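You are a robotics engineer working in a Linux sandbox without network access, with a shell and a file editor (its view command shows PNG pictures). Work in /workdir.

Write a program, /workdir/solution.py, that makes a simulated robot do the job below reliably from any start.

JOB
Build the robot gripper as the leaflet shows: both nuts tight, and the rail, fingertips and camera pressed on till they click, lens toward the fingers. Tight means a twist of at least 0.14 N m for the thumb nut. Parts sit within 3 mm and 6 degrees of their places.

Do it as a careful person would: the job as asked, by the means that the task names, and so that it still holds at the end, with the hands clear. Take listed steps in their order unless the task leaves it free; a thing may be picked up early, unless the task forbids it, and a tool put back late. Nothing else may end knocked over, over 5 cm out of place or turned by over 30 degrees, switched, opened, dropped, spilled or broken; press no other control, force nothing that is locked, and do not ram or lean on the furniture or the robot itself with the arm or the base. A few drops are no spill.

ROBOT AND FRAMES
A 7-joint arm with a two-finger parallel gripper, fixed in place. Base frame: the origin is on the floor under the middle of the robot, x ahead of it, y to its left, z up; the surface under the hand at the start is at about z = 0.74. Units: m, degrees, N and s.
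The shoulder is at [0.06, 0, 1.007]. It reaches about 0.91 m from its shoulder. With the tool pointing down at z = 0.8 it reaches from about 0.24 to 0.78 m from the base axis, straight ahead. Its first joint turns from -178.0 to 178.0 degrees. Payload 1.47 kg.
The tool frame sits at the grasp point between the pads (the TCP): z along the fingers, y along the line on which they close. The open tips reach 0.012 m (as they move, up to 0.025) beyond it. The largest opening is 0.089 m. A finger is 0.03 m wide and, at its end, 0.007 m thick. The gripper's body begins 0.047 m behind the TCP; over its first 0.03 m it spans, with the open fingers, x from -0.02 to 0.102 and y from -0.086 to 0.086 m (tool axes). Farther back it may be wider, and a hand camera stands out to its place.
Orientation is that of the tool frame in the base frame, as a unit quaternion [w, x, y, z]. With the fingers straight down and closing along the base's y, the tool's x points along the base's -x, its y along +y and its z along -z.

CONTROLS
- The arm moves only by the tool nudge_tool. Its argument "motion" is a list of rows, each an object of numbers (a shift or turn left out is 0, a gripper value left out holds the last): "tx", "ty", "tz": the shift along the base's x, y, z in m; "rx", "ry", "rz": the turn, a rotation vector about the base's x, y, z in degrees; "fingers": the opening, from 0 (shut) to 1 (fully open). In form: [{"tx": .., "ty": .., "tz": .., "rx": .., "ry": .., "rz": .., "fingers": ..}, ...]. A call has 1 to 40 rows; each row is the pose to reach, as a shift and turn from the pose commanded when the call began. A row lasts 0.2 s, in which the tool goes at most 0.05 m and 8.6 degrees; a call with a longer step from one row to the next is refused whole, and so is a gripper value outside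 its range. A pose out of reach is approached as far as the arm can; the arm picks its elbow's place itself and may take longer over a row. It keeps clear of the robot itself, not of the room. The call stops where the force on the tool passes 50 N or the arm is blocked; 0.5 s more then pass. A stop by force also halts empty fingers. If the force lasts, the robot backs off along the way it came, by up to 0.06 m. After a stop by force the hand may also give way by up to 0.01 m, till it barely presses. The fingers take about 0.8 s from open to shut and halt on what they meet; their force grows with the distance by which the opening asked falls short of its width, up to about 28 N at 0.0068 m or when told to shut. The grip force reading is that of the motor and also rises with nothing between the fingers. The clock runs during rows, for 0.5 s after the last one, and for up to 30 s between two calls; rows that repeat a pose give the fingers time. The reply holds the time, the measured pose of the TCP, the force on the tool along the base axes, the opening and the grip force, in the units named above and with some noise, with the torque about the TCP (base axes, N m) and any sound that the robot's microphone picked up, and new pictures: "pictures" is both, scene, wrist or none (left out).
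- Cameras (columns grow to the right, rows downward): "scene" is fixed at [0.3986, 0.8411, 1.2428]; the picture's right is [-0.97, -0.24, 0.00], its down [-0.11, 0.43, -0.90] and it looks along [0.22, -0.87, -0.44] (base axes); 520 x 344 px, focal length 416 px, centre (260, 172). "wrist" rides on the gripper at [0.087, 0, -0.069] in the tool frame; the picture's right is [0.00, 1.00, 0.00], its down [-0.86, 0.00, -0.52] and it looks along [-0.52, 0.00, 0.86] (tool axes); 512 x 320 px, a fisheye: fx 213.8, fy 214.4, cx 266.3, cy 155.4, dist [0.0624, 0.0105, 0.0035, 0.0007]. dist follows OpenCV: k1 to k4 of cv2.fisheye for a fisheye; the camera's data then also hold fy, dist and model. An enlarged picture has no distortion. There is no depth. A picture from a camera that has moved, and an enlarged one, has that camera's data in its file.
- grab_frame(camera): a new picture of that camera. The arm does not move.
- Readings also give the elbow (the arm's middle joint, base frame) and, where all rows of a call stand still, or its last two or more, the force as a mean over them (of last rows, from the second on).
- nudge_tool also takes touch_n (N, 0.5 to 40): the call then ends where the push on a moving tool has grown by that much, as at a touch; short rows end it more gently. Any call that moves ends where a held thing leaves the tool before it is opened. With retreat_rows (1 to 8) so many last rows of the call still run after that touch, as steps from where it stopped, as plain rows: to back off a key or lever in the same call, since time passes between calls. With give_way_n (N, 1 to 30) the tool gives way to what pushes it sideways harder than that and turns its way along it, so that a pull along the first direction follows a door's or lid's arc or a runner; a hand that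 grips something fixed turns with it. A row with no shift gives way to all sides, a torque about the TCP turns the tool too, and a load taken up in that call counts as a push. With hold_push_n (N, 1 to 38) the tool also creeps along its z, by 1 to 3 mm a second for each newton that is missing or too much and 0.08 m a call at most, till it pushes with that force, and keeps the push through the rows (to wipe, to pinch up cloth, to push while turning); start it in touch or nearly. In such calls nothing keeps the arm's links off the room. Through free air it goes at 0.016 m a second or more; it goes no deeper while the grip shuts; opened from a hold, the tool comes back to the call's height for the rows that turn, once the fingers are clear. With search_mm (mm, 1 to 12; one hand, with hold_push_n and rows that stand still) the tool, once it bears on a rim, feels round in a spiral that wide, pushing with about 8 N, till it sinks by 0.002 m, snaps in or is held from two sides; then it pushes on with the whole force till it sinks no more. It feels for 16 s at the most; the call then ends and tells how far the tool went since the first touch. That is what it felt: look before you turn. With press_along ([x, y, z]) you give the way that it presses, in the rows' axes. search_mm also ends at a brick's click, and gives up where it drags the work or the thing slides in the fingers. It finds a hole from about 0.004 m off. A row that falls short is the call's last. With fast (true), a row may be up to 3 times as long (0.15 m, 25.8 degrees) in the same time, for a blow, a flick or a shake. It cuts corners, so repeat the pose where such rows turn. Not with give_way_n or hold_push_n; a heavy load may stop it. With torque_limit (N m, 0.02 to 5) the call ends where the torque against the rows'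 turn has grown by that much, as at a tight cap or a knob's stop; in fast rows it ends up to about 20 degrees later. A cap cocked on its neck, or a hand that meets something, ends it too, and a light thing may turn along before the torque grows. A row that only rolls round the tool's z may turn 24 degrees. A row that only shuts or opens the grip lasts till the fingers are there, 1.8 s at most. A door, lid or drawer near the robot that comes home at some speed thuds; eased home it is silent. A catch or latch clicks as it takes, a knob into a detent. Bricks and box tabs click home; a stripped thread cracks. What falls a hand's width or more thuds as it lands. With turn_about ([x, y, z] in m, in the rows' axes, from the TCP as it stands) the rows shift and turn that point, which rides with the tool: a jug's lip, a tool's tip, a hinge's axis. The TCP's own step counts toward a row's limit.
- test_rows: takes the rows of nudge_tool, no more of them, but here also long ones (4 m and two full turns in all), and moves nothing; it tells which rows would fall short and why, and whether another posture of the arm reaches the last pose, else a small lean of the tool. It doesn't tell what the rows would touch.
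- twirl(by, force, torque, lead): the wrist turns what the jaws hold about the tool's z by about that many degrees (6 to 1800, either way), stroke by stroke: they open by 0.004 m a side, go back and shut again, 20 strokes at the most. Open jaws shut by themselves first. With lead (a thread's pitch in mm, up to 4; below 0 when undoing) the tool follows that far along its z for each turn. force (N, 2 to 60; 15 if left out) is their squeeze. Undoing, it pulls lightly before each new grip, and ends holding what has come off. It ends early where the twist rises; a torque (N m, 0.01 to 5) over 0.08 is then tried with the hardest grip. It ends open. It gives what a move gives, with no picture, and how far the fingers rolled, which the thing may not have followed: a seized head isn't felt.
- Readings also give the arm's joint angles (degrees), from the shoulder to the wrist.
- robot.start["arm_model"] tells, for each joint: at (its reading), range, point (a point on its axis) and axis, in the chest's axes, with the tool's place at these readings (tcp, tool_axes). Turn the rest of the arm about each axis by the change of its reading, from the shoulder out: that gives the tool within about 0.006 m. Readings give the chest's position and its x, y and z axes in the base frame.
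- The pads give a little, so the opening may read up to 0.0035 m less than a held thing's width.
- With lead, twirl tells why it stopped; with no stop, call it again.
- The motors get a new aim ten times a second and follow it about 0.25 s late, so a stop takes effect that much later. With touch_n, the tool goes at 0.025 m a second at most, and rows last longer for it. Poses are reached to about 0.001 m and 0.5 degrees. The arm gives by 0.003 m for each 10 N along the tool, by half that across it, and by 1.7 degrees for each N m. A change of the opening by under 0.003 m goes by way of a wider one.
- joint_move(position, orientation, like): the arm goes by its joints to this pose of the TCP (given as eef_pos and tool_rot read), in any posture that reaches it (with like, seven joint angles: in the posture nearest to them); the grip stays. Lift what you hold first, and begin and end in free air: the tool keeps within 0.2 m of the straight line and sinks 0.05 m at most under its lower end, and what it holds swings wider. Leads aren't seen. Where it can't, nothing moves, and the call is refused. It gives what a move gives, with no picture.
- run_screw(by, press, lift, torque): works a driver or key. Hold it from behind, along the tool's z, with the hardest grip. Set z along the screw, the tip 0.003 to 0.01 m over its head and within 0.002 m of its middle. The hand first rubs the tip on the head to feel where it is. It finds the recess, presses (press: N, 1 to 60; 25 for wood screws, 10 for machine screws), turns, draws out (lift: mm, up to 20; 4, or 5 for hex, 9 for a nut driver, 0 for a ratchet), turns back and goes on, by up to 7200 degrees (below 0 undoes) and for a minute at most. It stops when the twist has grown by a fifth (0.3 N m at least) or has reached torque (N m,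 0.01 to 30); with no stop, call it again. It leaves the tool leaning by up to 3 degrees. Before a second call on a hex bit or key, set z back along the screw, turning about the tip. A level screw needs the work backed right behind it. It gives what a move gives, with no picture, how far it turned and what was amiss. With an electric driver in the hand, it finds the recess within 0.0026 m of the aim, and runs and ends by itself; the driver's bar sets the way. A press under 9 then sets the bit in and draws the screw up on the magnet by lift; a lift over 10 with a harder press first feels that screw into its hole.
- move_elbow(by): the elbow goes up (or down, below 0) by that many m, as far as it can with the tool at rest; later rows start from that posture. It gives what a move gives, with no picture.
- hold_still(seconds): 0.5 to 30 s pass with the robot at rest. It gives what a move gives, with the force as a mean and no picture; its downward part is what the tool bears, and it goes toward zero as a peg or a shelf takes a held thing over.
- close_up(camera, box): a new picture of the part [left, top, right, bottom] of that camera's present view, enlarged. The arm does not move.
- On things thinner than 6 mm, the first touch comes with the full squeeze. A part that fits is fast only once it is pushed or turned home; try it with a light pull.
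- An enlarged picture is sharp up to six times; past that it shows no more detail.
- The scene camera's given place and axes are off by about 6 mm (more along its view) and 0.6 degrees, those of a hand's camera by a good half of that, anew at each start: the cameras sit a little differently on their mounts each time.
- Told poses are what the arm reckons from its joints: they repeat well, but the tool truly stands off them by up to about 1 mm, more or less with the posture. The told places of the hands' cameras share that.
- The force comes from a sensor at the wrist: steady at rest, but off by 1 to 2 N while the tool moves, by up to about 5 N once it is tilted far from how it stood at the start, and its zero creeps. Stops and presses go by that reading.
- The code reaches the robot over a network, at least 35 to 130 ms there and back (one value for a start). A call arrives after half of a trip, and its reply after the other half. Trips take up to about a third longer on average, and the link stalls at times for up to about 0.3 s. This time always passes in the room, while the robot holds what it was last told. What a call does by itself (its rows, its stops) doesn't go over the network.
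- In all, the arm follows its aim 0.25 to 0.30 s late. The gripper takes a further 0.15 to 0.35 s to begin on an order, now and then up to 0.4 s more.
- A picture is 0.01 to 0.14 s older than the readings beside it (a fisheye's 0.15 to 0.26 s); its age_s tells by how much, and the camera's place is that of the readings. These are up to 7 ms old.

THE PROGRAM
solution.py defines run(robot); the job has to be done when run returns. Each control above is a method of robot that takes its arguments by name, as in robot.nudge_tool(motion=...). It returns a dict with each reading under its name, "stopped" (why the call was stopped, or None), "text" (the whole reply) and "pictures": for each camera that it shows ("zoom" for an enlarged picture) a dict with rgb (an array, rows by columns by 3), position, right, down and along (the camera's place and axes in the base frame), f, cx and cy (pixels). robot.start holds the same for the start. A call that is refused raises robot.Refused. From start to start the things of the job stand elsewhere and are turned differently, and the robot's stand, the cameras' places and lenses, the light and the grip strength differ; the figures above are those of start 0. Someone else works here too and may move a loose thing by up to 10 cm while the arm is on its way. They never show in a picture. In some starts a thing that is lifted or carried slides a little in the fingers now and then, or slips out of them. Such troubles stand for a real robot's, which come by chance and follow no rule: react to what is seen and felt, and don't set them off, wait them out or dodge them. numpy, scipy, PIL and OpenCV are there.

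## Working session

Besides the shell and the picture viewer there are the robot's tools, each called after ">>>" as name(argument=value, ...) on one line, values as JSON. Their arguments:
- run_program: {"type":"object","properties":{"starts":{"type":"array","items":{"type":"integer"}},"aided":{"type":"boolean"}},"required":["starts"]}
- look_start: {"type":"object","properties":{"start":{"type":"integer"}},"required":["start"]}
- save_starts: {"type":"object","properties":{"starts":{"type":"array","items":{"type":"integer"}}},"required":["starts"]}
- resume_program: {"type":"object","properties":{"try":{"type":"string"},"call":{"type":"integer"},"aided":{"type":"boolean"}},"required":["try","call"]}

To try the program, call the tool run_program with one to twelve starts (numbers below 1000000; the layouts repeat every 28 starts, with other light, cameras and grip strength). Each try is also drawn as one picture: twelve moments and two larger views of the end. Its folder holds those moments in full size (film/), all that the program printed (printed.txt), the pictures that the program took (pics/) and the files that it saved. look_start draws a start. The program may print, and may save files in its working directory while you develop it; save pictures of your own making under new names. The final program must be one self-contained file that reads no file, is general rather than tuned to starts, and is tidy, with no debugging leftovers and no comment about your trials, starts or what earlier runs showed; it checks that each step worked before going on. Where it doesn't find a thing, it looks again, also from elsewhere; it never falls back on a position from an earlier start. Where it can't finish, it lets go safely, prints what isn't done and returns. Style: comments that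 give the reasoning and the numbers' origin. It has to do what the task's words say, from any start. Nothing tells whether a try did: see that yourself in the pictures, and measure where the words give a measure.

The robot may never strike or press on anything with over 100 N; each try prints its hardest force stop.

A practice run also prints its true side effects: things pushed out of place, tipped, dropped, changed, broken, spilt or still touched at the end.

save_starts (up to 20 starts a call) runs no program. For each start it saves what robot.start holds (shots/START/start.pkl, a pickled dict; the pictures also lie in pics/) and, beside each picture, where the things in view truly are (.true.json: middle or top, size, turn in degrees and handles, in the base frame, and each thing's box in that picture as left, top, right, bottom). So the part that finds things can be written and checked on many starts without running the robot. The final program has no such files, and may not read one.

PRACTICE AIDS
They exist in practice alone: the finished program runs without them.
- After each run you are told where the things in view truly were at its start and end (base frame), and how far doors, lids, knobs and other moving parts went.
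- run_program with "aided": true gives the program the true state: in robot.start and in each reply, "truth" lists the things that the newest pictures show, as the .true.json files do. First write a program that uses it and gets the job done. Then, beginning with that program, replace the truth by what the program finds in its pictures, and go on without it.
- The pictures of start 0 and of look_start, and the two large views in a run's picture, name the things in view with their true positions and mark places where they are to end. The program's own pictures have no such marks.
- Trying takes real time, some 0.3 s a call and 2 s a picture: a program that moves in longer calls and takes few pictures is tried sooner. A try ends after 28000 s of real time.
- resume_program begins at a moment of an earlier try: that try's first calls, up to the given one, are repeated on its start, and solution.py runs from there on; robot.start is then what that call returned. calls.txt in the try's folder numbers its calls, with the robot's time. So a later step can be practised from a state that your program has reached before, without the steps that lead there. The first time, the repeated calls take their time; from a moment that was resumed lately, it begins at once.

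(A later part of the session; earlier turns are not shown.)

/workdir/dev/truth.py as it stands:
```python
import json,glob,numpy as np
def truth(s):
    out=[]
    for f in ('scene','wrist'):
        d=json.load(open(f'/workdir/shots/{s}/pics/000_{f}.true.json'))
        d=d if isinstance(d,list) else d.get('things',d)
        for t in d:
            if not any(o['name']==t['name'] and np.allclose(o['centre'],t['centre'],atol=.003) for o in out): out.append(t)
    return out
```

```bash
cd /workdir && cat src/i_grasp.py src/g_find.py
```

```text
# ---------------------------------------------------------------------------
# Grasps: which hold serves both where a part lies and where it is to go
# ---------------------------------------------------------------------------

# The fingers stand this much wider than a part while they go round it.
PLAY = 0.009
# Leaning further than this, the wrist would come down to the things on the table.
MOST_LEAN = 56


def struck(boxes, points, places):
    """For each of the places, whether the boxes (mm), shifted there, hold any of the points."""
    hit = np.zeros(len(places), bool)
    for low, high in np.moveaxis(np.array(boxes) * MM, -1, 1) if len(places) else ():
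        near = points[((points > low + places.min(0)) & (points < high + places.max(0))).all(1)] - places[:, None]
        hit |= ((near > low) & (near < high)).all(-1).any(-1)
    return hit


class Grasps:
    """All the ways to hold a kind: the tool's pose in the part's frame, the width held, and a cost."""

    def __init__(self, kind):
        rows = [row for grip in kind.grips for row in self.of_grip(kind, grip)]
        self.tools, self.widths, self.costs = (np.concatenate(column) for column in zip(*rows))

    @staticmethod
    def of_grip(kind, grip):
        width, face = round(grip.size[1], 4), grip.size[0] * grip.size[2]
        share = (np.arange(14) + 0.5) / 14 - 0.5
        patch = np.array([(u * grip.size[0], 0, v * grip.size[2]) for u in share for v in share])
        depth, side = np.array(list(itertools.product([*range(5, 12), *range(12, 38, 2)], (0, 6, -6, 12, -12)))).T * MM
        # The hand keeps 1 to 2 mm from the part, but for the pads' faces, which are meant to touch.
        fingers, rest = swept_boxes(width + 3.5 * MM, min(width + PLAY, FULL_GAP))
        boxes = [np.add(box, ((-1.2, 1.2), (-1, 1), (0, 2))) for box in fingers + rest]
        points = apply(inverse(grip.frame), kind.points)
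        for angle, flip in itertools.product(range(0, 360, 5), (0, 180)):
            rot = turn('y', angle) @ turn('z', flip)
            x, _, z = (patch @ rot).T
            tip = depth - np.abs(rot[:, 2]) @ (grip.size * (0.5, 0, 0.5))
            # A pad is 29 mm wide and 42 mm long, and its corners are round.
            ahead = tip[:, None] - 0.8 * MM - z
            aside = 14.5 * MM - np.abs(x - side[:, None])
            held = (ahead > 0) & (ahead < 42 * MM) & (aside > 0) & (ahead + aside > 2.5 * MM)
            area = held.mean(1) * face
            keep = np.flatnonzero(area > min(18e-6, 0.4 * face))
            places = np.c_[side, 0 * side, tip - tip_reach(width)][keep]
            tools = np.tile(grip.frame @ pose(rot), (len(keep), 1, 1))
            tools[:, :3, 3] += places @ (grip.frame[:3, :3] @ rot).T
            free = ~struck(boxes, points @ rot, places)
            middle = apply(grip.frame, held @ patch / np.maximum(1, held.sum(1))[:, None])
            lever = np.linalg.norm(middle - kind.weight_at, axis=1)
            cost = grip.cost + 2.5 * (1 - np.minimum(1, area / min(face, 300e-6))) ** 2 + 8 * lever + 40 * np.abs(side)
            yield tools[free], np.full(free.sum(), width), (cost + 5 * depth)[keep][free]


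grasps_of = functools.cache(Grasps)


def lean_of(tools):
    return np.degrees(np.arccos(np.clip(-tools[..., 2, 2], -1, 1)))


def strain(tools):
    """What these poses cost the arm; infinite where it can't take them."""
    _, radius, _, _, _, roll = np.moveaxis(polar(tools), -1, 0)
    lean, reach = lean_of(tools), spare_reach(tools)
    tucked = np.linalg.norm((wrist_of(tools) - SHOULDER)[..., :2], axis=-1)
    cost = (lean / 25) ** 2 + 0.02 * lean + (roll / 130) ** 4 + (roll / 250) ** 2
    cost += 40 * np.maximum(0, 0.03 - reach) + 15 * np.maximum(0, 0.22 - tucked)
    # The last joint turns 175 degrees either way; a sideways lean uses some of that.
    return np.where((reach > 0.006) & (tucked > 0.13) & (radius > 0.2) & (np.abs(roll) < 168 - 0.5 * lean), cost, np.inf)


def upright_ways(kind, places, lean):
    """For each place of a part and each grasp, whether the hand leans no further, and sideways by 37 degrees at most."""
    ups = places[:, 2, :3] @ grasps_of(kind).tools[:, :3, :3]
    return ((np.abs(ups[..., 1]) < 0.6) & (ups[..., 2] <= 1e-3 - math.cos(math.radians(lean)))).T


def lying_ways(kind, rest):
    """The cost of each grasp of a part that lies on an empty table, wherever that is."""
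    grasps = grasps_of(kind)
    costs = np.full(len(grasps.costs), np.inf)
    for place in rest @ np.array(kind.twins):
        for width in np.unique(grasps.widths):
            index = np.flatnonzero(upright_ways(kind, place[None], MOST_LEAN)[0] & (grasps.widths == width))
            tools = place @ grasps.tools[index]
            fingers, body = (box_points(boxes, 200) @ tools[:, 2, :3].T + tools[:, 2, 3]
                             for boxes in swept_boxes(width, min(width + PLAY, FULL_GAP)))
            free = (fingers.min(0) > 1.3 * MM) & (body.min(0) > 7 * MM)
            costs[index[free]] = np.minimum(costs[index[free]], (lean_of(tools[free]) / 25) ** 2)
    return costs


lying_ways_of = functools.cache(lambda kind: [lying_ways(kind, rest) for rest in kind.rests])


class Stance:
    """What each grasp costs with the part in a given pose. Clearance is tested only when asked for."""

    def __init__(self, kind, T, relief, lean=MOST_LEAN, only=None, skews=(0,)):
        self.grasps, self.relief = grasps_of(kind), relief
        # A skewed grasp comes at the part turned about the vertical; the closing pads swing it round.
        middle = apply(T, kind.centre)
        self.places = np.array([twisted(T @ twin, np.radians([0, 0, 0, 0, 0, skew]), middle)
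                                for skew in skews for twin in kind.twins])
        self.skews = np.repeat(np.abs(skews), len(kind.twins))
        self.play = PLAY + 2 * kind.radius * np.sin(np.radians(self.skews))
        ways = upright_ways(kind, self.places, lean)
        place, grasp = np.nonzero(ways if only is None else ways & only)
        self.costs = np.full(ways.shape, np.inf)
        tools = self.places[place] @ self.grasps.tools[grasp]
        # A first, cheap test: the fingertips' corners must be above the table.
        tips = np.array([tip_reach(width) for width in np.unique(self.grasps.widths)])
        tips = tips[np.searchsorted(np.unique(self.grasps.widths), self.grasps.widths[grasp])]
        lowest = tools[:, 2, 3] + tips * tools[:, 2, 2] - 0.016 * np.abs(tools[:, 2, 0]) - self.floor(T, kind)
        keep = (lowest > 1.2 * MM) & (self.grasps.widths[grasp] + self.play[place] < FULL_GAP + 0.004)
        if keep.any():
            self.costs[place[keep], grasp[keep]] = strain(tools[keep]) + 0.1 * self.skews[place[keep]]
        self.tested = np.zeros(len(self.grasps.costs), bool)
        self.level = min(self.floor(T, kind) - TABLE_Z, 0.002)

    @staticmethod
    def floor(T, kind):
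        return apply(T, kind.corners)[:, 2].min()

    def place(self, grasp):
        return self.places[self.costs[:, grasp].argmin()]

    def tool(self, grasp):
        return self.place(grasp) @ self.grasps.tools[grasp]

    def opening(self, grasp):
        return min(FULL_GAP, self.grasps.widths[grasp] + self.play[self.costs[:, grasp].argmin()])

    def test(self, index):
        """Test the hand's clearance in these grasps, at the part and 40 mm back along the fingers."""
        index = index[~self.tested[index]]
        self.tested[index] = True
        place, grasp = np.nonzero(np.isfinite(self.costs[:, index]))
        grasp = index[grasp]
        openings = np.c_[self.grasps.widths[grasp], np.minimum(FULL_GAP, self.grasps.widths[grasp] + self.play[place])]
        for pair in np.unique(openings, axis=0):
            alike_rows = np.flatnonzero((openings == pair).all(1))
            for rows in np.array_split(alike_rows, 1 + len(alike_rows) // 300):
                tools = self.places[place[rows]] @ self.grasps.tools[grasp[rows]]
                # The relief's table is the nominal one; the part's own underside tells the true height.
                tools[:, 2, 3] -= self.level * (self.level < 0.002)
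                spare = np.minimum(self.relief.spare(tools, *pair), self.relief.spare(tools @ at(z=-40), *pair))
                self.costs[place[rows], grasp[rows]] += np.where(spare > 0.9 * MM, 0, np.inf)


def best_grasps(stances, extra=0.0, limit=math.inf):
    """The cheapest grasp under the limit that serves in all the stances, and its cost; both as lists of one or none."""
    base = stances[0].grasps.costs + extra
    for batch in itertools.count(1):
        total = base + sum(stance.costs.min(0) for stance in stances)
        order = np.flatnonzero(total < limit)
        order = order[np.argsort(total[order])]
        tested = np.logical_and.reduce([stance.tested[order] for stance in stances])
        if tested[:1].all():
            return order[:1], total[order[:1]]
        for stance in stances:
            stance.test(order[~tested][:min(20 * batch, 300)])


# ---------------------------------------------------------------------------
# Finding things: colour gives the spot, the silhouette the turn, the edges the pose
# ---------------------------------------------------------------------------

# Each colour against the table's beside it, in log units: red, blue, and the range of brightness.
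TINTS = {'red': (1.05, 0.03, -1.5, 0.3), 'orange': (0.69, -0.68, -1.3, 0.4), 'blue': (-0.25, 0.52, -1.8, 0.3),
         'yellow': (0.30, -1.27, -1.1, 0.4), 'brass': (0.33, -0.74, -1.2, 0.5), 'green': (-0.43, -0.38, -1.4, 0.3),
         'wood': (0.35, -0.31, -0.9, 0.5), 'black': (0.12, 0.10, -3.0, -0.5), 'slate': (0.10, 0.12, -0.8, 0.35),
         'grey': (0.10, 0.12, -0.9, 0.45), 'steel': (0.11, 0.09, -0.8, 0.8), 'white': (0.13, 0.06, -1.0, 1.0),
         'paper': (0.17, 0.01, -0.7, 1.0)}


def green_of(views):
    """The table's hue under this light: the commonest among the greener half of the pictures."""
    hues = np.vstack([hue(view.smooth(2.0)[::8, ::8]).reshape(-1, 2) for view in views])
    return commonest(hues[hues.sum(1) <= np.median(hues.sum(1))])


class Scan:
    """A view at half size, with each pixel's colour taken against that of the table around it."""

    def __init__(self, view, green, gap):
        self.view, self.hand = view, (hand_shadow(gap), view.tool)
        log = cv2.resize(view.smooth(1.0), None, fx=0.5, fy=0.5, interpolation=cv2.INTER_AREA)
        image = np.dstack([hue(log), log.mean(-1)])
        self.size = np.array(image.shape[1::-1])
        self.ground = view.onto(np.indices(self.size).T * 2 + 0.5, TABLE_Z)
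        back = inverse(view.tool)
        self.open = ~self.hand[0].hides(apply(back, self.ground.reshape(-1, 3)), apply(back, view.eye))
        self.open = self.open.reshape(image.shape[:2])
        bare = np.linalg.norm(image[..., :2] - green, axis=-1) < 0.08
        for _ in range(2):
            weight = cv2.erode((bare & self.open).astype(np.float32), np.ones((5, 5))) + 1e-6
            sums = np.dstack([image * weight[..., None], weight])
            sums = cv2.blur(cv2.blur(sums, (61, 61)), (61, 61)) + 0.01 * sums.mean((0, 1))
            self.tint = image - sums[..., :3] / sums[..., 3:]
            bare = (np.linalg.norm(self.tint[..., :2], axis=-1) < 0.06) & (np.abs(self.tint[..., 2]) < 0.7)
        self.bare = bare & self.open

    def coloured(self, colour):
        """Where the colour shows. Shade takes up to 40 % off a hue's strength."""
        *own, dark, bright = TINTS[colour]
        own, hues = np.array(own), self.tint[..., :2]
        strength = np.clip(hues @ own / (own @ own), 0.6 if own @ own > 0.1 else 1, 1.1)
        near = np.linalg.norm(hues - strength[..., None] * own, axis=-1) < 0.075 + 0.08 * np.linalg.norm(own)
        return near & (self.tint[..., 2] > dark) & (self.tint[..., 2] < bright) & self.open & ~self.bare

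    def silhouette(self, solid, T, corner=(0, 0), size=None, hollows=False):
        """A mask of the solid, or of those of its hollows that go right through it."""
        mask = np.zeros((self.size if size is None else size)[::-1], np.uint8)
        for prism in solid.prisms:
            if (prism.colour is None and prism.low == 0 and prism.high < 0.01) if hollows else prism.colour:
                pixels = (self.view.project(apply(T, prism.corners())) - 0.5) / 2 - corner
                cv2.fillConvexPoly(mask, cv2.convexHull((pixels * 8).astype(np.int32)), 1, shift=3)
        return mask

    def fill(self, kind, T):
        """Pixel counts: of the kind's colour, of bare table and in all, within the silhouette and just round it."""
        mask = self.silhouette(kind, T)
        inside = cv2.erode(mask, np.ones((3, 3))) > self.silhouette(kind, T, hollows=True)
        ring = cv2.dilate(mask, np.ones((11, 11))) > cv2.dilate(mask, np.ones((5, 5)))
        fields = np.array([self.coloured(kind.colour), self.bare, self.open])
        return np.array([fields[:, inside].sum(1), fields[:, ring].sum(1)])

    def shows(self, kind, T):
        """The share of a thing that is in the picture and clear of the hand."""
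        pixels = (self.view.project(apply(T, kind.points)) / 2).astype(int)
        x, y = pixels[self.view.within(pixels * 2)].T
        return self.open[y, x].sum() / len(pixels)

    def guesses(self, kind, rests, known, floor):
        """Rough poses for the kind at each patch of its colour that no known thing explains.

        floor tells the height at which a thing would lie at a given point, or None off the table.
        """
        mask = self.coloured(kind.colour)
        for other, T in known:
            if np.linalg.norm(np.subtract(TINTS[other.colour][:2], TINTS[kind.colour][:2])) < 0.6 or other is LEAFLET:
                mask &= cv2.dilate(self.silhouette(other, T), np.ones((3, 3))) == 0
        mask = cv2.morphologyEx(mask.astype(np.uint8), cv2.MORPH_OPEN, np.ones((3, 3)))
        field = mask.astype(np.float32) - self.bare
        _, _, boxes, middles = cv2.connectedComponentsWithStats(mask)
        for (left, top, width, height, area), middle in zip(boxes[1:], middles[1:]):
            level = floor(self.view.onto(middle * 2 + 0.5, TABLE_Z + 0.01))
            if level is not None:
                patch = (np.array([left, top]), np.array([width, height]), area, middle)
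                found = [g for rest in rests for g in self.turned(kind, shifted(rest, level * UP), patch, field)]
                found.sort(key=lambda g: -g[0])
                yield [T for score, T in found[:6 + 2 * len(rests)] if score > max(0.4, found[0][0] - 0.2)]

    def turned(self, kind, rest, patch, field):
        """For each turn of a resting kind, the place where its silhouette covers the patch best."""
        corner, extent, area, middle = patch
        height = apply(rest, kind.centre)[2]
        seed = self.view.onto(middle * 2 + 0.5, height)
        half = int(0.65 * self.view.f * kind.radius / ((seed - self.view.eye) @ self.view.camera[:3, 2])) + 4
        if half > 200:
            return
        middle, size = middle.round().astype(int), np.array([2 * half + 1] * 2)
        slack = np.maximum(extent // 2, half // 2)
        around = cv2.warpAffine(field, np.c_[np.eye(2), half + slack - middle], size + 2 * slack, flags=cv2.INTER_NEAREST)
        upright = sum(np.allclose(rest[2, :3], (rest @ twin)[2, :3], atol=0.01) for twin in kind.twins)
        for yaw in np.arange(0, 360 / upright, 7.5 if kind.radius > 0.06 else 15):
            T = pose(turn('z', yaw)) @ rest
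            T = shifted(T, seed - apply(T, kind.centre))
            inside = self.silhouette(kind, T, middle - half, size)
            if not 0.3 * inside.sum() < area < 8 * inside.sum():
                continue
            ring = cv2.dilate(inside, np.ones((7, 7))) - inside
            match = cv2.matchTemplate(around, inside - np.float32(0.4) * ring, cv2.TM_CCORR)
            _, best, _, where = cv2.minMaxLoc(match)
            there = self.view.onto((middle + where - slack) * 2 + 0.5, height)
            yield best / (inside.sum() + 0.4 * ring.sum()), shifted(T, there - seed)


def settled(views, kind, T, others, shift=8, reaches=(6, 4, 3, 2, 1.2, 1)):
    """Fit a thing that lies on a level surface of known height."""
    result = fit(views, [(kind, T)], pose(at=apply(T, kind.centre)), (shift, shift, 0.02, 0.02, 0.02, 1.5 * shift),
                 reaches, others)
    return result.motion @ T, result


def merit(scans, kind, T, known):
    """How well the scans bear out a thing in this pose, from 0 to 1.

    Its edges must be there, its colour must fill it and not go on beyond it, and one scan must show most of it.
    """
    (own, bare, whole), (beyond, _, ring) = sum(scan.fill(kind, T) for scan in scans)
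    fits = [settled([scan.view], kind, T, [scan.hand, *known], 2, (2, 1.2, 1))[1] for scan in scans]
    borne = sum(result.count for result in fits)
    if whole < 20 or borne < 12:
        return 0.0
    share = borne / sum(result.count / max(result.share, 1e-6) for result in fits)
    colour = min(1, (own - 2 * bare) / (0.8 * whole)) - max(0, 1.5 * beyond / ring - 0.15)
    return math.sqrt(share * max(0, colour)) * min(1, max(scan.shows(kind, T) for scan in scans) / 0.8)


def sightings(scans, kind, rests, known, floor):
    """The places where the scans show a thing of this kind, as (merit, pose), the best first."""
    found = []
    for scan in scans:
        for guesses in scan.guesses(kind, rests, known, floor):
            fits = [settled([scan.view], kind, T, [scan.hand]) for T in guesses]
            for T, result in sorted(fits, key=lambda f: -f[1].share * f[1].count ** 0.25)[:4]:
                if result.share > 0.3 and not any(alike(kind, T, other) for _, other in found):
                    showing = [s for s in scans if s.shows(kind, T) > 0.2]
                    T, _ = settled([s.view for s in showing], kind, T, known, 3, (3, 2, 2))
                    found.append((merit(showing or [scan], kind, T, known), T))
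    found.sort(key=lambda f: -f[0])
    return [f for k, f in enumerate(found) if all(apart(kind, f[1], T) > 0.6 * kind.radius for _, T in found[:k])]


def alike(kind, A, B):
    return apart(kind, A, B) < 0.003 and min(angle_between(A @ twin, B) for twin in kind.twins) < 8


def apart(kind, A, B):
    return np.linalg.norm(apply(A, kind.centre) - apply(B, kind.centre))


def table_points(scans):
    """Points of the table that the scans show bare."""
    patches = [cv2.erode(scan.bare.astype(np.uint8), np.ones((7, 7)))[::3, ::3] > 0 for scan in scans]
    return np.vstack([scan.ground[::3, ::3][patch] for scan, patch in zip(scans, patches)])[:, :2]


def leaflet_places(scans):
    """The leaflet's pose, from the longest straight border of paper and table that is no table edge.

    Where not all of its lower edge was seen, there is a pose for each end that it may have.
    """
    border = []
    for scan in scans:
        paper = cv2.morphologyEx(scan.coloured('paper').astype(np.uint8), cv2.MORPH_OPEN, np.ones((2, 2)))
        table = cv2.morphologyEx(scan.bare.astype(np.uint8), cv2.MORPH_OPEN, np.ones((5, 5)))
        border.append(scan.ground[(paper > 0) & (cv2.dilate(table, np.ones((5, 5))) > 0)][:, :2])
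    border = np.unique((np.vstack(border) / 0.003).round(), axis=0) * 0.003
    hull = ConvexHull(table_points(scans)).equations
    inner = border[(border @ hull[:, :2].T + hull[:, 2]).max(1) < -0.02]
    if len(inner) < 60:
        return []
    ways = np.array([turn('z', a)[:2, 0] for a in np.arange(-100, 100, 0.5)])
    bins = np.arange(0.5, 1.2, 0.003)
    votes = np.array([np.convolve(np.histogram(inner @ way, bins)[0], (1, 1, 1), 'same') for way in ways])
    k, n = np.unravel_index(votes.argmax(), votes.shape)
    back, along = ways[k], ways[k][::-1] * (1, -1)
    edge = border[np.abs(border @ back - bins[n] - 0.0015) < 0.005]
    marks = np.sort(edge @ along)
    held = np.searchsorted(marks, marks + 0.425) - np.arange(len(marks))
    first, last = marks[held.argmax()], marks[held.argmax() + held.max() - 1]
    if last - first < 0.15:
        return []
    return [pose(turn('z', heading(along)), (*(back * np.median(edge @ back) + along * middle), TABLE_Z))
            for middle in (first + 0.21, last - 0.21)]
```

```bash
cd /workdir && cat dev/trace.py; cat src/h_room.py; cat dev/vlib.py
```

```text
# ======================= dev tracing (never in the final file) =======================
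import pickle, os, json, time, traceback, copyreg, sys
_log = open('trace.txt', 'w', buffering=1)
def say(*a): print(*a, file=_log)
np.set_printoptions(precision=2, suppress=True, linewidth=200)
_calls = [0]; _pics = [0]
class Traced:
    def __init__(self, robot): self._r = robot; self.start = robot.start; self.Refused = robot.Refused; self._last = robot.start
    def __getattr__(self, name):
        f = getattr(self._r, name)
        def call(**kw):
            try: r = f(**kw)
            except Exception as e: say('REFUSED', name, e); raise
            _calls[0] += 1
            if name in ('close_up', 'grab_frame', 'test_rows'): return r
            m = kw.get('motion'); o = {k: v for k, v in kw.items() if k != 'motion'}
            what = name if not m else '%dr d%s%s' % (len(m), np.round([m[-1].get(k, 0) * 1e3 for k in ('tx', 'ty', 'tz')], 1), ' f%.2f' % m[-1]['fingers'] if 'fingers' in m[-1] else '')
            extra = {k: v for k, v in r.items() if k not in ('t', 'eef_pos', 'tool_rot', 'ft_force', 'ft_torque', 'finger_gap', 'grip_force', 'joint angles', 'elbow', 'chest position', 'chest axes', 'text', 'pictures', 'stopped', 'truth', 'mean force', 'mean torque') and not k.startswith(('joints allow', 'stopped in'))}
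            say('  #%d t%.0f %s %s -> went%s z%.1f F%s gap%.1f%s%s' % (_calls[0], r['t'], what, ' '.join('%s=%s' % kv for kv in o.items() if kv[0] != 'press_along'), np.round((np.array(r['eef_pos']) - self._last['eef_pos']) * 1e3, 1), r['eef_pos'][2] * 1e3,
                np.round(r['ft_force'], 1), r['finger_gap'] * 1e3, ' STOP ' + str(r['stopped']).split(';')[0].replace('stopped in ','').replace('the force on the tool changed by as much as was asked','touch') if r['stopped'] else '', ' ' + str(extra) if extra else ''))
            if name in ('twirl', 'move_elbow'): say('     j', r['joint angles'], r['ft_torque'])
            self._last = r
            return r
        return call
_zoom = Arm.zoom
_current = [None]
def _flush():
    v = _current[0]
    if v is not None: cv2.imwrite('v%03d.jpg' % v.number, v.drawn, [cv2.IMWRITE_JPEG_QUALITY, 88])
def zoom(self, box):
    _flush()
    class R:
        def close_up(s, **kw):
            s.r = robot.close_up(**kw); return s.r
    robot, r = self.robot, R(); self.robot = r
    try: v = _zoom(self, box)
    finally: self.robot = robot
    pic = r.r['pictures']['zoom']; _pics[0] += 1; v.number = _pics[0]
    v.drawn = (255 * (pic['rgb'][:, :, ::-1] / 255.) ** .7).astype(np.uint8).copy()
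    cv2.putText(v.drawn, '%d %s' % (v.number, _stage[0]), (4, 16), 0, .55, (0, 255, 255), 2)
    b = _builder[0]
    pickle.dump(dict(pic=pic, tcp=self.tool[:3, 3].copy(), mount=self.mount, gap=self.gap, stage=_stage[0], state=_state(b)), open('v%03d.pkl' % v.number, 'wb'))
    _current[0] = v
    return v
Arm.zoom = zoom
_stage = ['survey']; _builder = [None]; _quiet = [0]
def _logged(f, tag):
    def g(views, group, frame, doubt, *rest):
        _quiet[0] += 1
        try: r = f(views, group, frame, doubt, *rest)
        finally: _quiet[0] -= 1
        if not _quiet[0] and len(views) == 1 and hasattr(views[0], 'drawn') and isinstance(group[0][0], Kind):
            v = views[0]; D = inverse(frame) @ r.motion @ frame
            say('  %s v%d %s: share %.2f n%d d%s r%s' % (tag, v.number, group[0][0].name if len(group) == 1 else 'build', r.share, r.count, np.round(D[:3, 3] * 1e3, 1), np.round(np.degrees(rotvec(D[:3, :3])), 1)))
            pts = apply(r.motion, seen_edges(v, group, r.motion, rest[-1])[0])
            for u in v.project(pts): cv2.circle(v.drawn, tuple((u * 16).astype(int)), 12, ((255, 0, 255) if tag == 'fit' else (255, 255, 0)) if len(group) == 1 else (0, 255, 0), -1, cv2.LINE_AA, 4)
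        return r
    return g
fit = _logged(fit, 'fit'); wide_fit = _logged(wide_fit, 'wide')
def _hush(owner, name):
    f = getattr(owner, name) if owner else globals()[name]
    def g(*a, **k):
        _quiet[0] += 1
        try: return f(*a, **k)
        finally: _quiet[0] -= 1
    setattr(owner, name, g) if owner else globals().__setitem__(name, g)
_hush(Scene, 'detect'); _hush(None, 'merit')
def _state(b):
    s = b.scene
    return dict(things=[dict(vars(t), kind=t.kind.name) for t in s.things], held=s.things.index(s.held) if s.held in s.things else None,
                built={n: s.things.index(t) for n, t in b.built.items()}, table=vars(s.table), green=s.green, hints=s.hints, mount=b.arm.mount)
def _announce(name):
    f = getattr(Builder, name)
    def g(self, *a, **k):
        what = ' '.join(x.name if isinstance(x, Step) else x.kind.name if isinstance(x, Thing) else
                        '%s cost%.1f w%.0f lean%.0f tcp%s' % (x.thing.kind.name, x.cost, x.width * 1e3, lean_of(x.tool), inverse(x.hold)[:3, 3] * 1e3) if isinstance(x, Move) else '%s lean%.0f pull%s' % (x.thing.kind.name, lean_of(x.tool), x.pull * 1e3) if isinstance(x, Drag) else '' for x in a)
        if name == 'advance':
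            say('== %s try %d (call %d) cpu %.0f' % (what, a[1], _calls[0], time.process_time())); pickle.dump(dict(_state(self), lens=self.arm.lens), open('state%d.pkl' % _calls[0], 'wb'))
        else: say(' ' + name, what)
        _stage[0] = name + ' ' + what[:24]
        return f(self, *a, **k)
    setattr(Builder, name, g)
for _n in ('advance', 'take', 'set_down', 'put_in', 'drag', 'make_way', 'put_aside', 'confirm', 'finish'): _announce(_n)
_init = Builder.__init__
def _binit(self, robot):
    _builder[0] = self
    if RESUME:
        d = pickle.load(open(RESUME, 'rb')); _calls[0] = int(RESUME.split('state')[-1][:-4])
        self.robot = robot; robot.start = dict(robot.start, pictures=dict(wrist=d['lens']))
        _T = Table.__init__; Table.__init__ = lambda t, p: vars(t).update(d['table'])
        _init(self, robot); s = self.scene
        kinds = {k.name: k for k in [*KIT, LEAFLET]}
        for t in d['things']:
            th = Thing(kinds[t['kind']], t['pose']); vars(th).update(t, kind=th.kind); s.things.append(th)
        self.built = {n: s.things[k] for n, k in d['built'].items()}
        s.green, s.calibrated, self.arm.mount = d['green'], True, d['mount']
        s.survey = lambda: None; s.hints = d.get('hints', s.hints); s.held = None if d['held'] is None else s.things[d['held']]
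    else: _init(self, robot)
Builder.__init__ = _binit
_print = print
def print(*a, **k):
    _print(*a, **k)
    if 'file' not in k: say('!!', *a)
_run = run
def run(robot):
    try: _run(Traced(robot))
    except BaseException: say(traceback.format_exc()); raise
    finally: _flush()
_detect = Scene.detect
def _d(self, scans, any_way):
    before = list(self.things); _detect(self, scans, any_way)
    say('  detect(%d scans): new %s; missing %s' % (len(scans), ['%s r%.2f z%.0f up%s' % (t.kind.name, math.dist(t.middle[:2], SHOULDER[:2]), t.middle[2] * 1e3, np.round(t.pose[2, :3], 1)) for t in self.things if t not in before] if before[2:] else '..', [k.name for k in self.missing()]))
Scene.detect = _d
if UNTIL < 99: STEPS_ALL = STEPS; _do = Builder.do; Builder.do = lambda self, step: STEPS.index(step) < UNTIL and _do(self, step)


# ---------------------------------------------------------------------------
# Keeping clear of things
# ---------------------------------------------------------------------------

def box_points(boxes, spacing):
    """Points on the faces of boxes (mm), at most so far apart."""
    points = []
    for box in boxes:
        axes = [np.linspace(a, b, 1 + math.ceil((b - a) / spacing)) for a, b in box]
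        grid = np.stack(np.meshgrid(*axes, indexing='ij'), -1).reshape(-1, 3)
        points.append(grid[(grid[..., None] == np.array(box)).any((1, 2))])
    return np.vstack(points) * MM


def swept_boxes(shut, wide):
    """The hand's boxes, grown to all that they pass through between two openings."""
    return [[[(min(a[0], b[0]), max(a[1], b[1])) for a, b in zip(*pair)] for pair in zip(*group)]
            for group in zip(hand_boxes(shut), hand_boxes(wide))]


@functools.cache
def hand_points(shut, wide):
    fingers, rest = swept_boxes(shut, wide)
    return box_points(fingers, 4), box_points(rest, 15)


def forearm_points(tools):
    """Points along the wrist and the forearm, which are about 0.055 m thick around them.

    The wrist's bend may also hang straight below the hand's axis.
    """
    axis, wrist = tools[:, :3, 2], wrist_of(tools)
    back = tools[:, :3, 3] - HAND_LENGTH * axis
    hanging = back - WRIST_OFFSET * unit(UP - axis[:, 2:] * axis) * (axis[:, 2:] > -0.9)
    home = unit(SHOULDER - wrist)
    # The elbow stands above the line to the shoulder, by the triangle of forearm and upper arm.
    span = np.minimum(np.linalg.norm(SHOULDER - wrist, axis=1, keepdims=True), ARM_SPAN)
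    cosine = np.clip((FOREARM ** 2 + span ** 2 - (ARM_SPAN - FOREARM) ** 2) / (2 * FOREARM * span), -1, 1)
    way = home * cosine + unit(UP - home[:, 2:] * home) * np.sqrt(1 - cosine ** 2)
    return np.stack([back, hanging, wrist, wrist + 0.07 * way, wrist + 0.14 * way, wrist + 0.21 * way], 1)


class Relief:
    """The height of whatever stands at each point of the table, on a grid of 1 mm.

    What is above the relief can also leave straight upward, so one test serves a pose and the way to it.
    """
    CORNER, SHAPE = np.array([-0.2, -1.1]), (1400, 2200)

    def __init__(self, things, table):
        top = np.full(self.SHAPE, TABLE_Z, np.float32)
        for solid, T in things:
            for prism in solid.prisms:
                if prism.colour:
                    self.paint(top, prism, T)
        self.maps = {1: (cv2.dilate(top, np.ones((3, 3))), 1)}
        coarse = cv2.dilate(top, np.ones((5, 5)))[2::4, 2::4].copy()
        cells = self.CORNER + (np.moveaxis(np.indices(coarse.shape), 0, -1) + 0.5) * 4 * MM
        coarse[table.inside(cells, walls_only=True) < 0] = 2.0
        for margin in (8, 20, 56):
            brush = cv2.getStructuringElement(cv2.MORPH_ELLIPSE, (margin // 2 + 1,) * 2)
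            self.maps[margin] = (cv2.dilate(coarse, brush), 4)

    def paint(self, top, prism, T):
        corners = apply(T, prism.corners())
        low = np.clip(((corners.min(0)[:2] - self.CORNER) / MM).astype(int), 0, self.SHAPE)
        high = np.clip(((corners.max(0)[:2] - self.CORNER) / MM).astype(int) + 1, 0, self.SHAPE)
        x, y = (self.CORNER[k] + (np.arange(low[k], high[k]) + 0.5) * MM for k in (0, 1))
        ceiling, floor = np.full((len(x), len(y)), np.inf), np.full((len(x), len(y)), -np.inf)
        faces = np.vstack([np.c_[prism.normals, 0 * prism.offsets], UP, -UP]) @ prism.frame @ T[:3, :3].T
        for (a, b, c), d in zip(faces, (faces @ corners.T).max(1)):
            height = (d - a * x[:, None] - b * y) / (c if abs(c) > 1e-5 else 1e-5)
            if c > -1e-5:
                ceiling = np.minimum(ceiling, height)
            else:
                floor = np.maximum(floor, height)
        window = top[low[0]:high[0], low[1]:high[1]]
        window[...] = np.where(ceiling > floor, np.maximum(window, ceiling), window)

    def above(self, points, margin):
        """The least height of each row of points over what stands within margin (mm) of them."""
        grid, step = self.maps[margin]
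        index = np.clip(((points[..., :2] - self.CORNER) / (step * MM)).astype(int), 0, np.array(grid.shape) - 1)
        return (points[..., 2] - grid[index[..., 0], index[..., 1]]).min(-1)

    def over(self, tools, points, margin):
        """The same for points that ride on the tool."""
        return self.above(points @ tools[:, :3, :3].transpose(0, 2, 1) + tools[:, None, :3, 3], margin)

    def spare(self, tools, shut, wide):
        """How much lower the hand could be: the fingers to the millimetre, the rest with 5 mm in hand."""
        fingers, rest = hand_points(shut, wide)
        return np.minimum.reduce([self.over(tools, fingers, 1), self.over(tools, rest, 8) - 0.005,
                                  self.above(forearm_points(tools), 56) - 0.06])

    def route(self, start, goal, gap, load):
        """A way from polar numbers to a pose, as low as is safe, since a part that slips should not fall far.

        load holds points of what is carried, in the tool frame. Returns None if there is no such way.
        """
        end = polar(goal)
        count = 3 + int(np.abs((end - start) / (1.5, 0.015, 0.03, 4, 4, 6)).max())
        share = np.linspace(0, 1, count)[:, None]
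        fingers, rest = hand_points(*[round(gap, 2)] * 2)
        points, ways = np.vstack([fingers[::3], rest, load]), []
        for dip in (0, 0.06, 0.13, 0.22):
            numbers = start + (end - start) * share
            numbers[:, 1] -= np.sin(math.pi * share[:, 0]) ** 0.7 * np.clip(numbers[:, 1] - 0.32, 0, dip)
            tools = np.array([from_polar(row) for row in numbers])
            need = 0.015 - np.minimum(self.over(tools, points, 20), self.above(forearm_points(tools), 56) - 0.055)
            steps = [np.linalg.norm(B[:3, 3] - A[:3, 3]) + 0.002 * angle_between(A, B) for A, B in zip(tools, tools[1:])]
            marks = np.r_[0, np.cumsum(steps)]
            # Ramps of one in one, and a level stretch of 20 mm beyond each high place.
            ramps = np.maximum(0, np.abs(marks - marks[:, None]) - 0.02)
            tools[:, 2, 3] = (np.maximum(0, need) + tools[:, 2, 3] - ramps).max(1)
            short = max(0, 0.002 - spare_reach(tools).min())
            ways.append((tools[:, 2, 3].mean() + 0.2 * dip + 20 * short, short, tools))
        _, short, tools = min(ways, key=lambda way: way[0])
        return [*tools, goal] if short < 0.008 else None
from scenes import *
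def vload(run,n):
    d=pickle.load(open((glob.glob(f'/workdir/runs/{run}') or sorted(glob.glob(f'/workdir/runs/{run}*')))[-1]+'/v%03d.pkl'%n,'rb'))
    v=View(d['pic'],d['tcp'],d['mount']); v.gap=d['gap']; v.pic=d['pic']; v.stage=d['stage']; st=d['state']
    th=[]
    for t in st['things']:
        x=Thing(KINDS[t['kind']],t['pose']); vars(x).update(t,kind=x.kind); th.append(x)
    held=th[st['held']] if st['held'] is not None else None
    if held: held.pose=v.tool@held.hold
    v.things,v.held,v.built,v.green=th,held,{n:th[k] for n,k in st['built'].items()},st['green']
    v.hand=(hand_shadow(v.gap),v.tool)
    return v
```

```bash
cd /workdir && cat src/d_hand.py; ls runs | tail -20; ls dev; cat dev/scenes.py | head -40; cat dev/sum.sh dev/tr.sh; df -h /workdir | tail -1
```

```text
# ---------------------------------------------------------------------------
# The hand: its shape in the tool frame (mm), and the camera's true place on it
# ---------------------------------------------------------------------------

FULL_GAP = 0.089


def tip_reach(gap):
    """How far the fingers end beyond the TCP. They swing on 55 mm links, from 25 mm shut to 12 mm open."""
    return (math.sqrt(55 ** 2 - (gap / MM / 2 - 9) ** 2) - 29.8) * MM


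def hand_boxes(gap):
    """The fingers and the rest of the hand, as two lists of boxes (x, y and z ranges in mm)."""
    g, tip = gap / MM / 2, tip_reach(gap) / MM
    knuckle = 58 + 0.62 * g
    fingers = [((-16, 16), (g, g + 7), (tip - 20, tip)), ((-15, 15), (g, g + 13), (tip - 48, tip - 18))]
    linkage = [((-18, 18), (g + 2, g + 33), (tip - 70, tip - 42)), ((-9, 9), (g + 20, knuckle), (-90, -32 - 0.4 * g))]
    fingers, linkage = ([(x, sorted(np.multiply(y, s)), z) for x, y, z in boxes for s in SIDES]
                        for boxes in (fingers, linkage))
    body = [((-25, 25), (-52, 52), (-80, -47)), ((-38, 38), (-52, 52), (-150, -80)), ((-59, -35), (-25, 25), (-127, -76)),
            ((69, 108), (-15, 15), (-99, -57)), ((35, 75), (-6, 6), (-125, -85)), ((-46, 46), (-62, 62), (-215, -150))]
    return fingers, linkage + body


class Boxes:
    """A shape made of boxes along the axes."""

    def __init__(self, boxes):
        self.low, self.high = np.moveaxis(np.array(boxes, float) * MM, -1, 0)

    def hides(self, points, eye):
        way = (eye - points)[:, None] + 1e-9
        a, b = (self.low - points[:, None]) / way, (self.high - points[:, None]) / way
        return (np.maximum(np.minimum(a, b).max(-1), 0) < np.minimum(np.maximum(a, b).min(-1), 1)).any(1)


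def hand_shadow(gap):
    """What of the hand stands before its own camera, made 1 mm fatter but for the pads' faces."""
    fingers, rest = hand_boxes(gap)
    return Boxes([np.add(box, ((-1, 1), (-0.3, 1) if box[1][0] >= 0 else (-1, 0.3), (0, 0.5)))
                  for box in fingers + rest[:2]] + [rest[4]])


class FingerOutline:
    """The straight stretches of the open fingers' outline, as the hand camera sees them."""
    # From and to, for one finger: x, y from the pad's face, and z from the tip.
    LINES = (((-14.45, 0, -37), (-14.45, 0, -7)), ((-10, 0, -0.87), (10, 0, -0.87)),
             ((15.06, 2.8, -0.85), (15.06, 6.2, -0.85)), ((16.28, 6.81, -15), (16.28, 6.81, -6)))

    def __init__(self, gap):
        ends = np.array(self.LINES) * MM + (0, gap / 2, tip_reach(gap))
        ends = np.vstack([ends * (1, s, 1) for s in SIDES])
        self.points = np.vstack([np.linspace(a, b, 10) for a, b in ends])
        self.tangents = np.repeat(unit(ends[:, 1] - ends[:, 0]), 10, 0)
        self.centre, self.radius = np.zeros(3), gap

    def facing(self, eye):
        return np.ones((2, len(self.points)), bool)

    def hides(self, points, eye):
        return np.zeros(len(points), bool)


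def mount_from_fingers(views, gap):
    """The camera's true place on the tool, and how well the pictures bear it out."""
    for view in views:
        # Black-on-black edges within a finger must not distract from its outline.
        view.log = np.maximum(view.log, np.percentile(view.log, 20) + 0.25)
        view.tool = np.eye(4)
        view.place(NOMINAL_MOUNT)
    fits = [fit(views, [(FingerOutline(gap), np.eye(4))], NOMINAL_MOUNT, (4, 4, 4, 0.6, 0.6, 0.6),
                (reach, reach, 4, 3, 2, 1.5, 1, 0.6, 0.5, 0.5)) for reach in (5, 8, 12)]
    best = max(fits, key=lambda f: f.share)
    return inverse(best.motion) @ NOMINAL_MOUNT, best.share
012_start11
012_start12
012_start13
012_start2
012_start3
012_start5
012_start6
012_start7
012_start8
012_start9
013_start2
014_start2
015_start0
015_start8
016_start0
016_start11
016_start2
016_start26
016_start6
016_start8
ba.pkl
ba.py
cam0.py
collect.py
dims.py
exp1.py
exp2.py
exp3.py
fingercal.py
holds.py
leafA.png
leafB.png
lib.py
rect.py
scenes.py
shapes.py
sheet.py
stats.py
sum.sh
t_bad.py
t_cal.py
t_det.py
t_det2.py
t_err.py
t_fit.py
t_free.py
t_map.py
t_plan.py
t_refine.py
tr.sh
trace.py
truth.py
vlib.py
from t_fit import *
import json
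KINDS={k.name:k for k in [*KIT,LEAFLET]}
class FakeArm: pass
def scene_of(s):
    """A scene from a saved survey if there is one, else from the truth."""
    pics=pickle.load(open(f'/workdir/shots/{s}/start.pkl','rb'))['pictures']
    sc=Scene(FakeArm(),pics)
    fs=sorted(glob.glob(f'/workdir/runs/*_start{s}/scene.pkl'))
    if fs:
        d=pickle.load(open(fs[-1],'rb')); vars(sc.table).update(d['table'])
        sc.things=[Thing(KINDS[n],T) for n,T in d['things']]
    else:
        for t in truth(s):
            if t['name'] in NAMES: sc.things.append(Thing(*true_pose(t)))
        for p in sc.of(POST): sc.things.append(Thing(RACK,p.pose@inverse(POST_IN_RACK)))
    return sc,bool(fs)
if __name__=='__main__':
    for s in range(28):
        sc,real=scene_of(s); errs=[]
        if real:
            for t in truth(s):
                if t['name'] in NAMES:
                    k,T=true_pose(t); b=min(sc.of(k),key=lambda x:apart(k,x.pose,T))
                    errs.append((round(apart(k,b.pose,T)*1e3,1),round(min(angle_between(b.pose@tw,T) for tw in k.twins),1),k.name))
        r=lambda th:np.linalg.norm((th.middle-SHOULDER)[:2])
        f=sc.of(FOOT)[0]; p=sc.of(POST)[0]
        print(s,'foot r %.2f y-dir %4.0f'%(r(f),(heading(f.pose[:3,1])-heading(f.middle-SHOULDER)+90)%180-90),'post r %.3f dir %4.0f'%(r(p),heading(p.pose[:3,1])-heading(p.middle-SHOULDER)),
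          'far:',' '.join('%s%.2f'%(t.kind.name[:4],r(t)) for t in sc.things if r(t)>.72 and t.kind not in(POST,RACK,LEAFLET)), (max(errs),max((e for e in errs if e[2]!='nut'),key=lambda e:e[1])) if errs else '')
#!/bin/bash
# sum.sh RUN : one block per start with the troubles
for d in /workdir/runs/$1*; do f=$d/trace.txt
echo "## $(basename $d) $(grep -o ' t[0-9]* ' $f | tail -1) calls $(grep -c '^  #' $f) searches $(grep -c search_mm $f) pops $(grep -c "pop" $f) $(grep -o 'cpu [0-9]*' $f | tail -1) last: $(grep '^==' $f | tail -1 | cut -c4-40)"
grep -E '^!!|Error|REFUSED' $f | uniq -c | sed -E 's/^ +1 //; s/^ +//; s/!! //' | cut -c1-150 | head -${N:-8}; done
#!/bin/bash
# tr.sh RUN 'from' 'to' : compact trace
sed -n "/== $2/,/== ${3:-zzzz}/p" /workdir/runs/$1/trace.txt | sed -E 's/ spread\[[^]]*\]//; s/ +/ /g; s/\[ /[/g; s/ \]/]/g; s/-0\. /0 /g; s/([0-9])\. /\1 /g; s/([0-9])\.\]/\1]/g' | sed -E 's/it sank and bears again, or is held from two sides/SANK/; s/the tool went since the first touch/since/; s/hold_push_n/push/' | cut -c1-${W:-220}
/dev/vda        252G  2.9G   79G   4% /
```

```bash
cd /workdir && dev/sum.sh 016; grep -ho "'heard': [^}]*" runs/016*/trace.txt | sort | uniq -c | sort -rn | head -20; grep -n "pop" runs/016*/trace.txt | cut -c1-260 | head -20
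```

```text
## 016_start0  t996  calls 284 searches 5 pops 0 cpu 58 last: second fingertip  try 15 (call 370) c
16 At the second fingertip: the work is not where it was.
Not done: second fingertip, post, camera.
## 016_start11  t1375  calls 426 searches 11 pops 6 cpu 108 last: second fingertip  try 15 (call 556) c
At the second nut: the nut left the fingers.
At the second nut: the nut is not where it was.
At the crank: the crank left the fingers.
At the first finger: the finger does not go in.
3 At the first finger: the work is not where it was.
At the first fingertip: the fingertip will not line up with its seat.
11 At the second fingertip: the work is not where it was.
At the second fingertip: the fingertip lies otherwise than it seemed.
## 016_start2  t854  calls 202 searches 4 pops 1 cpu 45 last: camera  try 3 (call 265) cpu 45
At the first link: the link left the fingers.
At the camera: the camera left the fingers.
The gripper is built.
## 016_start26  t812  calls 202 searches 1 pops 0 cpu 75 last: second finger  try 15 (call 272) cpu 
At the servo: the servo is not where it was.
At the rail: the rail is not where it was.
At the crank: the crank left the fingers.
At the second finger: the finger left the fingers.
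14 At the second finger: the arm fell short of its goal.
Not done: second finger, first fingertip, second fingertip, post, camera.
## 016_start6  t1072  calls 293 searches 11 pops 2 cpu 76 last: post  try 15 (call 411) cpu 76
At the first slider: the slider left the fingers.
At the second finger: the work is not where it was.
At the second finger: the finger left the fingers.
2 At the second finger: the work is not where it was.
At the second finger: the finger does not go in.
While setting a part down: the finger met something where it was to be set down.
16 At the post: the post is not where it was.
Not done: post, camera.
## 016_start8  t747  calls 163 searches 4 pops 0 cpu 37 last: camera  try 0 (call 215) cpu 37
The gripper is built.
     26 'heard': 'snap'
      9 'heard': 'pop'
runs/016_start11/trace.txt:350:  #210 t713 3r d[0. 0. 0.] hold_push_n=9 search_mm=3 -> went[ 3.3 -1.9 -7.2] z919.0 F[-1.2  0.   3. ] gap8.0 STOP row 3: it sank and bears again, or is held from two sides {'the tool went since the first touch': [0.0028, -0.0022,
runs/016_start11/trace.txt:363:  #217 t727 3r d[0. 0. 0.] hold_push_n=9 search_mm=4 -> went[ 3.4 -1.3 -7.8] z918.6 F[-1.5 -0.1  2.6] gap8.0 STOP row 3: it sank and bears again, or is held from two sides {'the tool went since the first touch': [0.0034, -0.0017,
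runs/016_start11/trace.txt:376:  #224 t741 3r d[0. 0. 0.] hold_push_n=9 search_mm=5 -> went[ 4.3 -0.3 -7.6] z918.9 F[-1.4  0.1  3. ] gap8.0 STOP row 3: it sank and bears again, or is held from two sides {'the tool went since the first touch': [0.0041, -0.0006,
runs/016_start11/trace.txt:402:  #240 t776 3r d[0. 0. 0.] hold_push_n=9 search_mm=3 -> went[  1.2   1.4 -20.4] z904.1 F[-1.5  0.2  1.1] gap8.0 STOP row 3: it sank and bears again, or is held from two sides {'the tool went since the first touch': [0.001, 0.0011
runs/016_start11/trace.txt:468:  #279 t856 3r d[0. 0. 0.] hold_push_n=9 search_mm=3 -> went[  3.1   0.  -21.9] z880.9 F[-0.2 -0.2  7.5] gap19.8 {'the tool went since the first touch': [0.0027, -0.0003, -0.0048], 'heard': 'pop'}
runs/016_start11/trace.txt:482:  #287 t884 3r d[0. 0. 0.] hold_push_n=9 search_mm=4 -> went[ 1.2 -2.1 -3.2] z885.1 F[3.7 4.  7.1] gap19.8 {'the tool went since the first touch': [0.0009, -0.0023, -0.0028], 'heard': 'pop'}
runs/016_start2/trace.txt:296:  #173 t636 3r d[0. 0. 0.] hold_push_n=9 search_mm=4 -> went[ 5.6 -7.2 -4.2] z901.8 F[-0.7  2.3  6.8] gap7.9 {'the tool went since the first touch': [0.0057, -0.007, -0.0041], 'heard': 'pop'}
runs/016_start6/trace.txt:350:  #208 t672 3r d[0. 0. 0.] hold_push_n=9 search_mm=3 -> went[ 5.1  1.1 -7.3] z916.7 F[-1.1 -0.2  3.6] gap7.9 STOP row 3: it sank and bears again, or is held from two sides {'the tool went since the first touch': [0.0052, 0.0013, -
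runs/016_start6/trace.txt:363:  #215 t697 3r d[0. 0. 0.] hold_push_n=9 search_mm=4 -> went[  3.6  -3.  -23.8] z902.3 F[1.9 1.9 9.3] gap7.9 {'the tool went since the first touch': [0.0039, -0.0041, -0.0054], 'heard': 'pop'}
```

```bash
cd /workdir && cat dev/t_plan.py; cat dev/t_fit.py | head -60; cat dev/sheet.py; cat dev/exp3.py
```

```text
from t_bad import *
def scene2(s):
    sc,real=scene_of(s)
    if real:
        L,V=views_of(s); g=green_of(V); scans=[Scan(v,g,FULL_GAP) for v in V]
        sc.things=[Thing(LEAFLET,T) for T in leaflet_places(scans)]; sc.detect(scans,False)
    return sc
def show(T):
    n=polar(T); return 'r%.2f L%2.0f roll%4.0f'%(n[1],lean_of(T),n[5])
class Dry(Builder):
    def __init__(self,sc): self.scene=sc; self.built={}; self.out=[]; sc.search=lambda:None; sc.hints=sc.hints[:0]
    def take(self,m):
        self.m=m
        if verbose: print('  ',m.thing.kind.name,'cost %.1f'%m.cost,'w%.0f'%(m.width*1e3),'pick',show(m.tool),'tcp',inverse(m.hold)[:3,3]*1e3,'stop %s %s'%(show(m.stop@inverse(m.hold)),m.stop[2,:3]) if m.stop is not None else '')
    def set_down(self,p):
        m=self.m; m.thing.pose=p; self.out.append(m.thing.kind.name+('S' if m.opening>m.width+PLAY+1e-4 else '')+('^' if p[2,2]>.99 and m.thing.kind in(FINGER,POST) else '>'))
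    def put_in(self,st,twin):
        t=self.m.thing; t.pose=self.seat(st); t.built=True; self.built[st.name]=t; L=lean_of(t.pose@twin@inverse(self.m.hold))
        self.out.append('%s%s'%(st.kind.name[0].upper(),'%.0f'%L if L>6 else ''))
    def drag(self,d):
        d.thing.pose=shifted(d.thing.pose,d.pull-.009*unit(d.pull)); self.out.append('DRAG-%s(%.0f %s)'%(d.thing.kind.name,np.linalg.norm(d.pull)*1e3,show(d.tool)))
verbose=os.environ.get('V')
if __name__=='__main__':
  for s in map(int,sys.argv[1:]):
    sc=scene2(s); t0=time.time(); b=Dry(sc)
    for st in STEPS:
        if not [t for t in sc.loose() if t.kind is st.kind]:
            th=Thing(st.kind,b.seat(st)); sc.things.append(th); th.built=True; b.built[st.name]=th; continue
        for tries in range(8):
            try: b.advance(st,tries)
            except Trouble as e: b.out.append('!!'+str(e)); break
            if st.name in b.built: break
        if st.name not in b.built: b.out.append('FAIL'); break
    print(s,'%.0fs'%(time.time()-t0),' '.join(b.out),flush=True)
from lib import *; load(globals(),os.environ.get('UPTO','z'))
from truth import truth
NAMES={'mounting foot':FOOT,'palm housing':HOUSING,'servo motor':SERVO,'servo crank':CRANK,'finger slider':SLIDER,'drive link':LINK,'gripper finger':FINGER,'camera post':POST,'thumb nut':NUT,'slide rail':RAIL,'rubber fingertip':FINGERTIP,'wrist camera':CAMERA}
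def true_pose(t):
    k=NAMES[t['name']]; R=turn('z',t['yaw'])@k.usual[:3,:3]; T=pose(R,np.array(t['centre'])-R@k.centre)
    T[2,3]+=t['foot_top_z'][0]-apply(T,k.corners)[:,2].min(); return k,T
def draw(im,v,group,others=(),col=(255,0,255),r=10):
    if group:
        for u in v.project(seen_edges(v,group,np.eye(4),others)[0]): cv2.circle(im,tuple((u*16).astype(int)),r,col,-1,cv2.LINE_AA,4)
def img(pic): return (255*(pic['rgb'][:,:,::-1]/255.)**.7).astype(np.uint8).copy()
def sheet(ims,n=4,f='/tmp/a.png',scale=1):
    ims=list(ims)
    while len(ims)%n: ims.append(np.zeros_like(ims[0]))
    im=np.vstack([np.hstack(ims[j:j+n]) for j in range(0,len(ims),n)])
    cv2.imwrite(f,cv2.resize(im,None,fx=scale,fy=scale,interpolation=cv2.INTER_AREA))
def survey_log(s):
    L=pickle.load(open(glob.glob(f'/workdir/runs/0??_start{s}/log.pkl')[-1] if s not in(13,9,1,26) else f'/workdir/runs/009_start{s}/log.pkl','rb'))
    for l in L:
        if 'tcp' not in l:
            p=l['pic']; A=np.c_[p['right'],p['down'],p['along']]
            l['tcp']=p['position']-A@NOMINAL_MOUNT[:3,:3].T@NOMINAL_MOUNT[:3,3]-(0.0042*p['along'] if s==26 else 0)
    F=[l for l in L if l['tag']=='fingers']
    M,sh=mount_from_fingers([View(l['pic'],l['tcp'],NOMINAL_MOUNT) for l in F],F[0]['gap'])
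    L=[l for l in L if l['tag']=='survey']
    return L,[View(l['pic'],l['tcp'],M) for l in L]
import sys,cv2,numpy as np,glob
run=(glob.glob('/workdir/runs/'+sys.argv[1]) or sorted(glob.glob('/workdir/runs/'+sys.argv[1]+'*')))[-1]; ns=[]
for a in sys.argv[2:]:
    if '-' in a: x,y=a.split('-'); ns+=range(int(x),int(y)+1)
    else: ns.append(int(a))
ims=[im for im in (cv2.imread('%s/v%03d.jpg'%(run,n)) for n in ns) if im is not None]
ims=[cv2.resize(im,(512,512)) for im in ims]
n=min(len(ims),3 if len(ims)<=6 else 4 if len(ims)<=12 else 6)
while len(ims)%n: ims.append(0*ims[0])
im=np.vstack([np.hstack(ims[j:j+n]) for j in range(0,len(ims),n)]); s=min(1,1600/im.shape[1])
cv2.imwrite('/tmp/a.png',cv2.resize(im,None,fx=s,fy=s,interpolation=cv2.INTER_AREA))


def run(robot):
    b = Builder(robot); b.begin()
    for step in STEPS[:UNTIL]:
        if step.name not in b.built and step.kind is not NUT: b.do(step)
```

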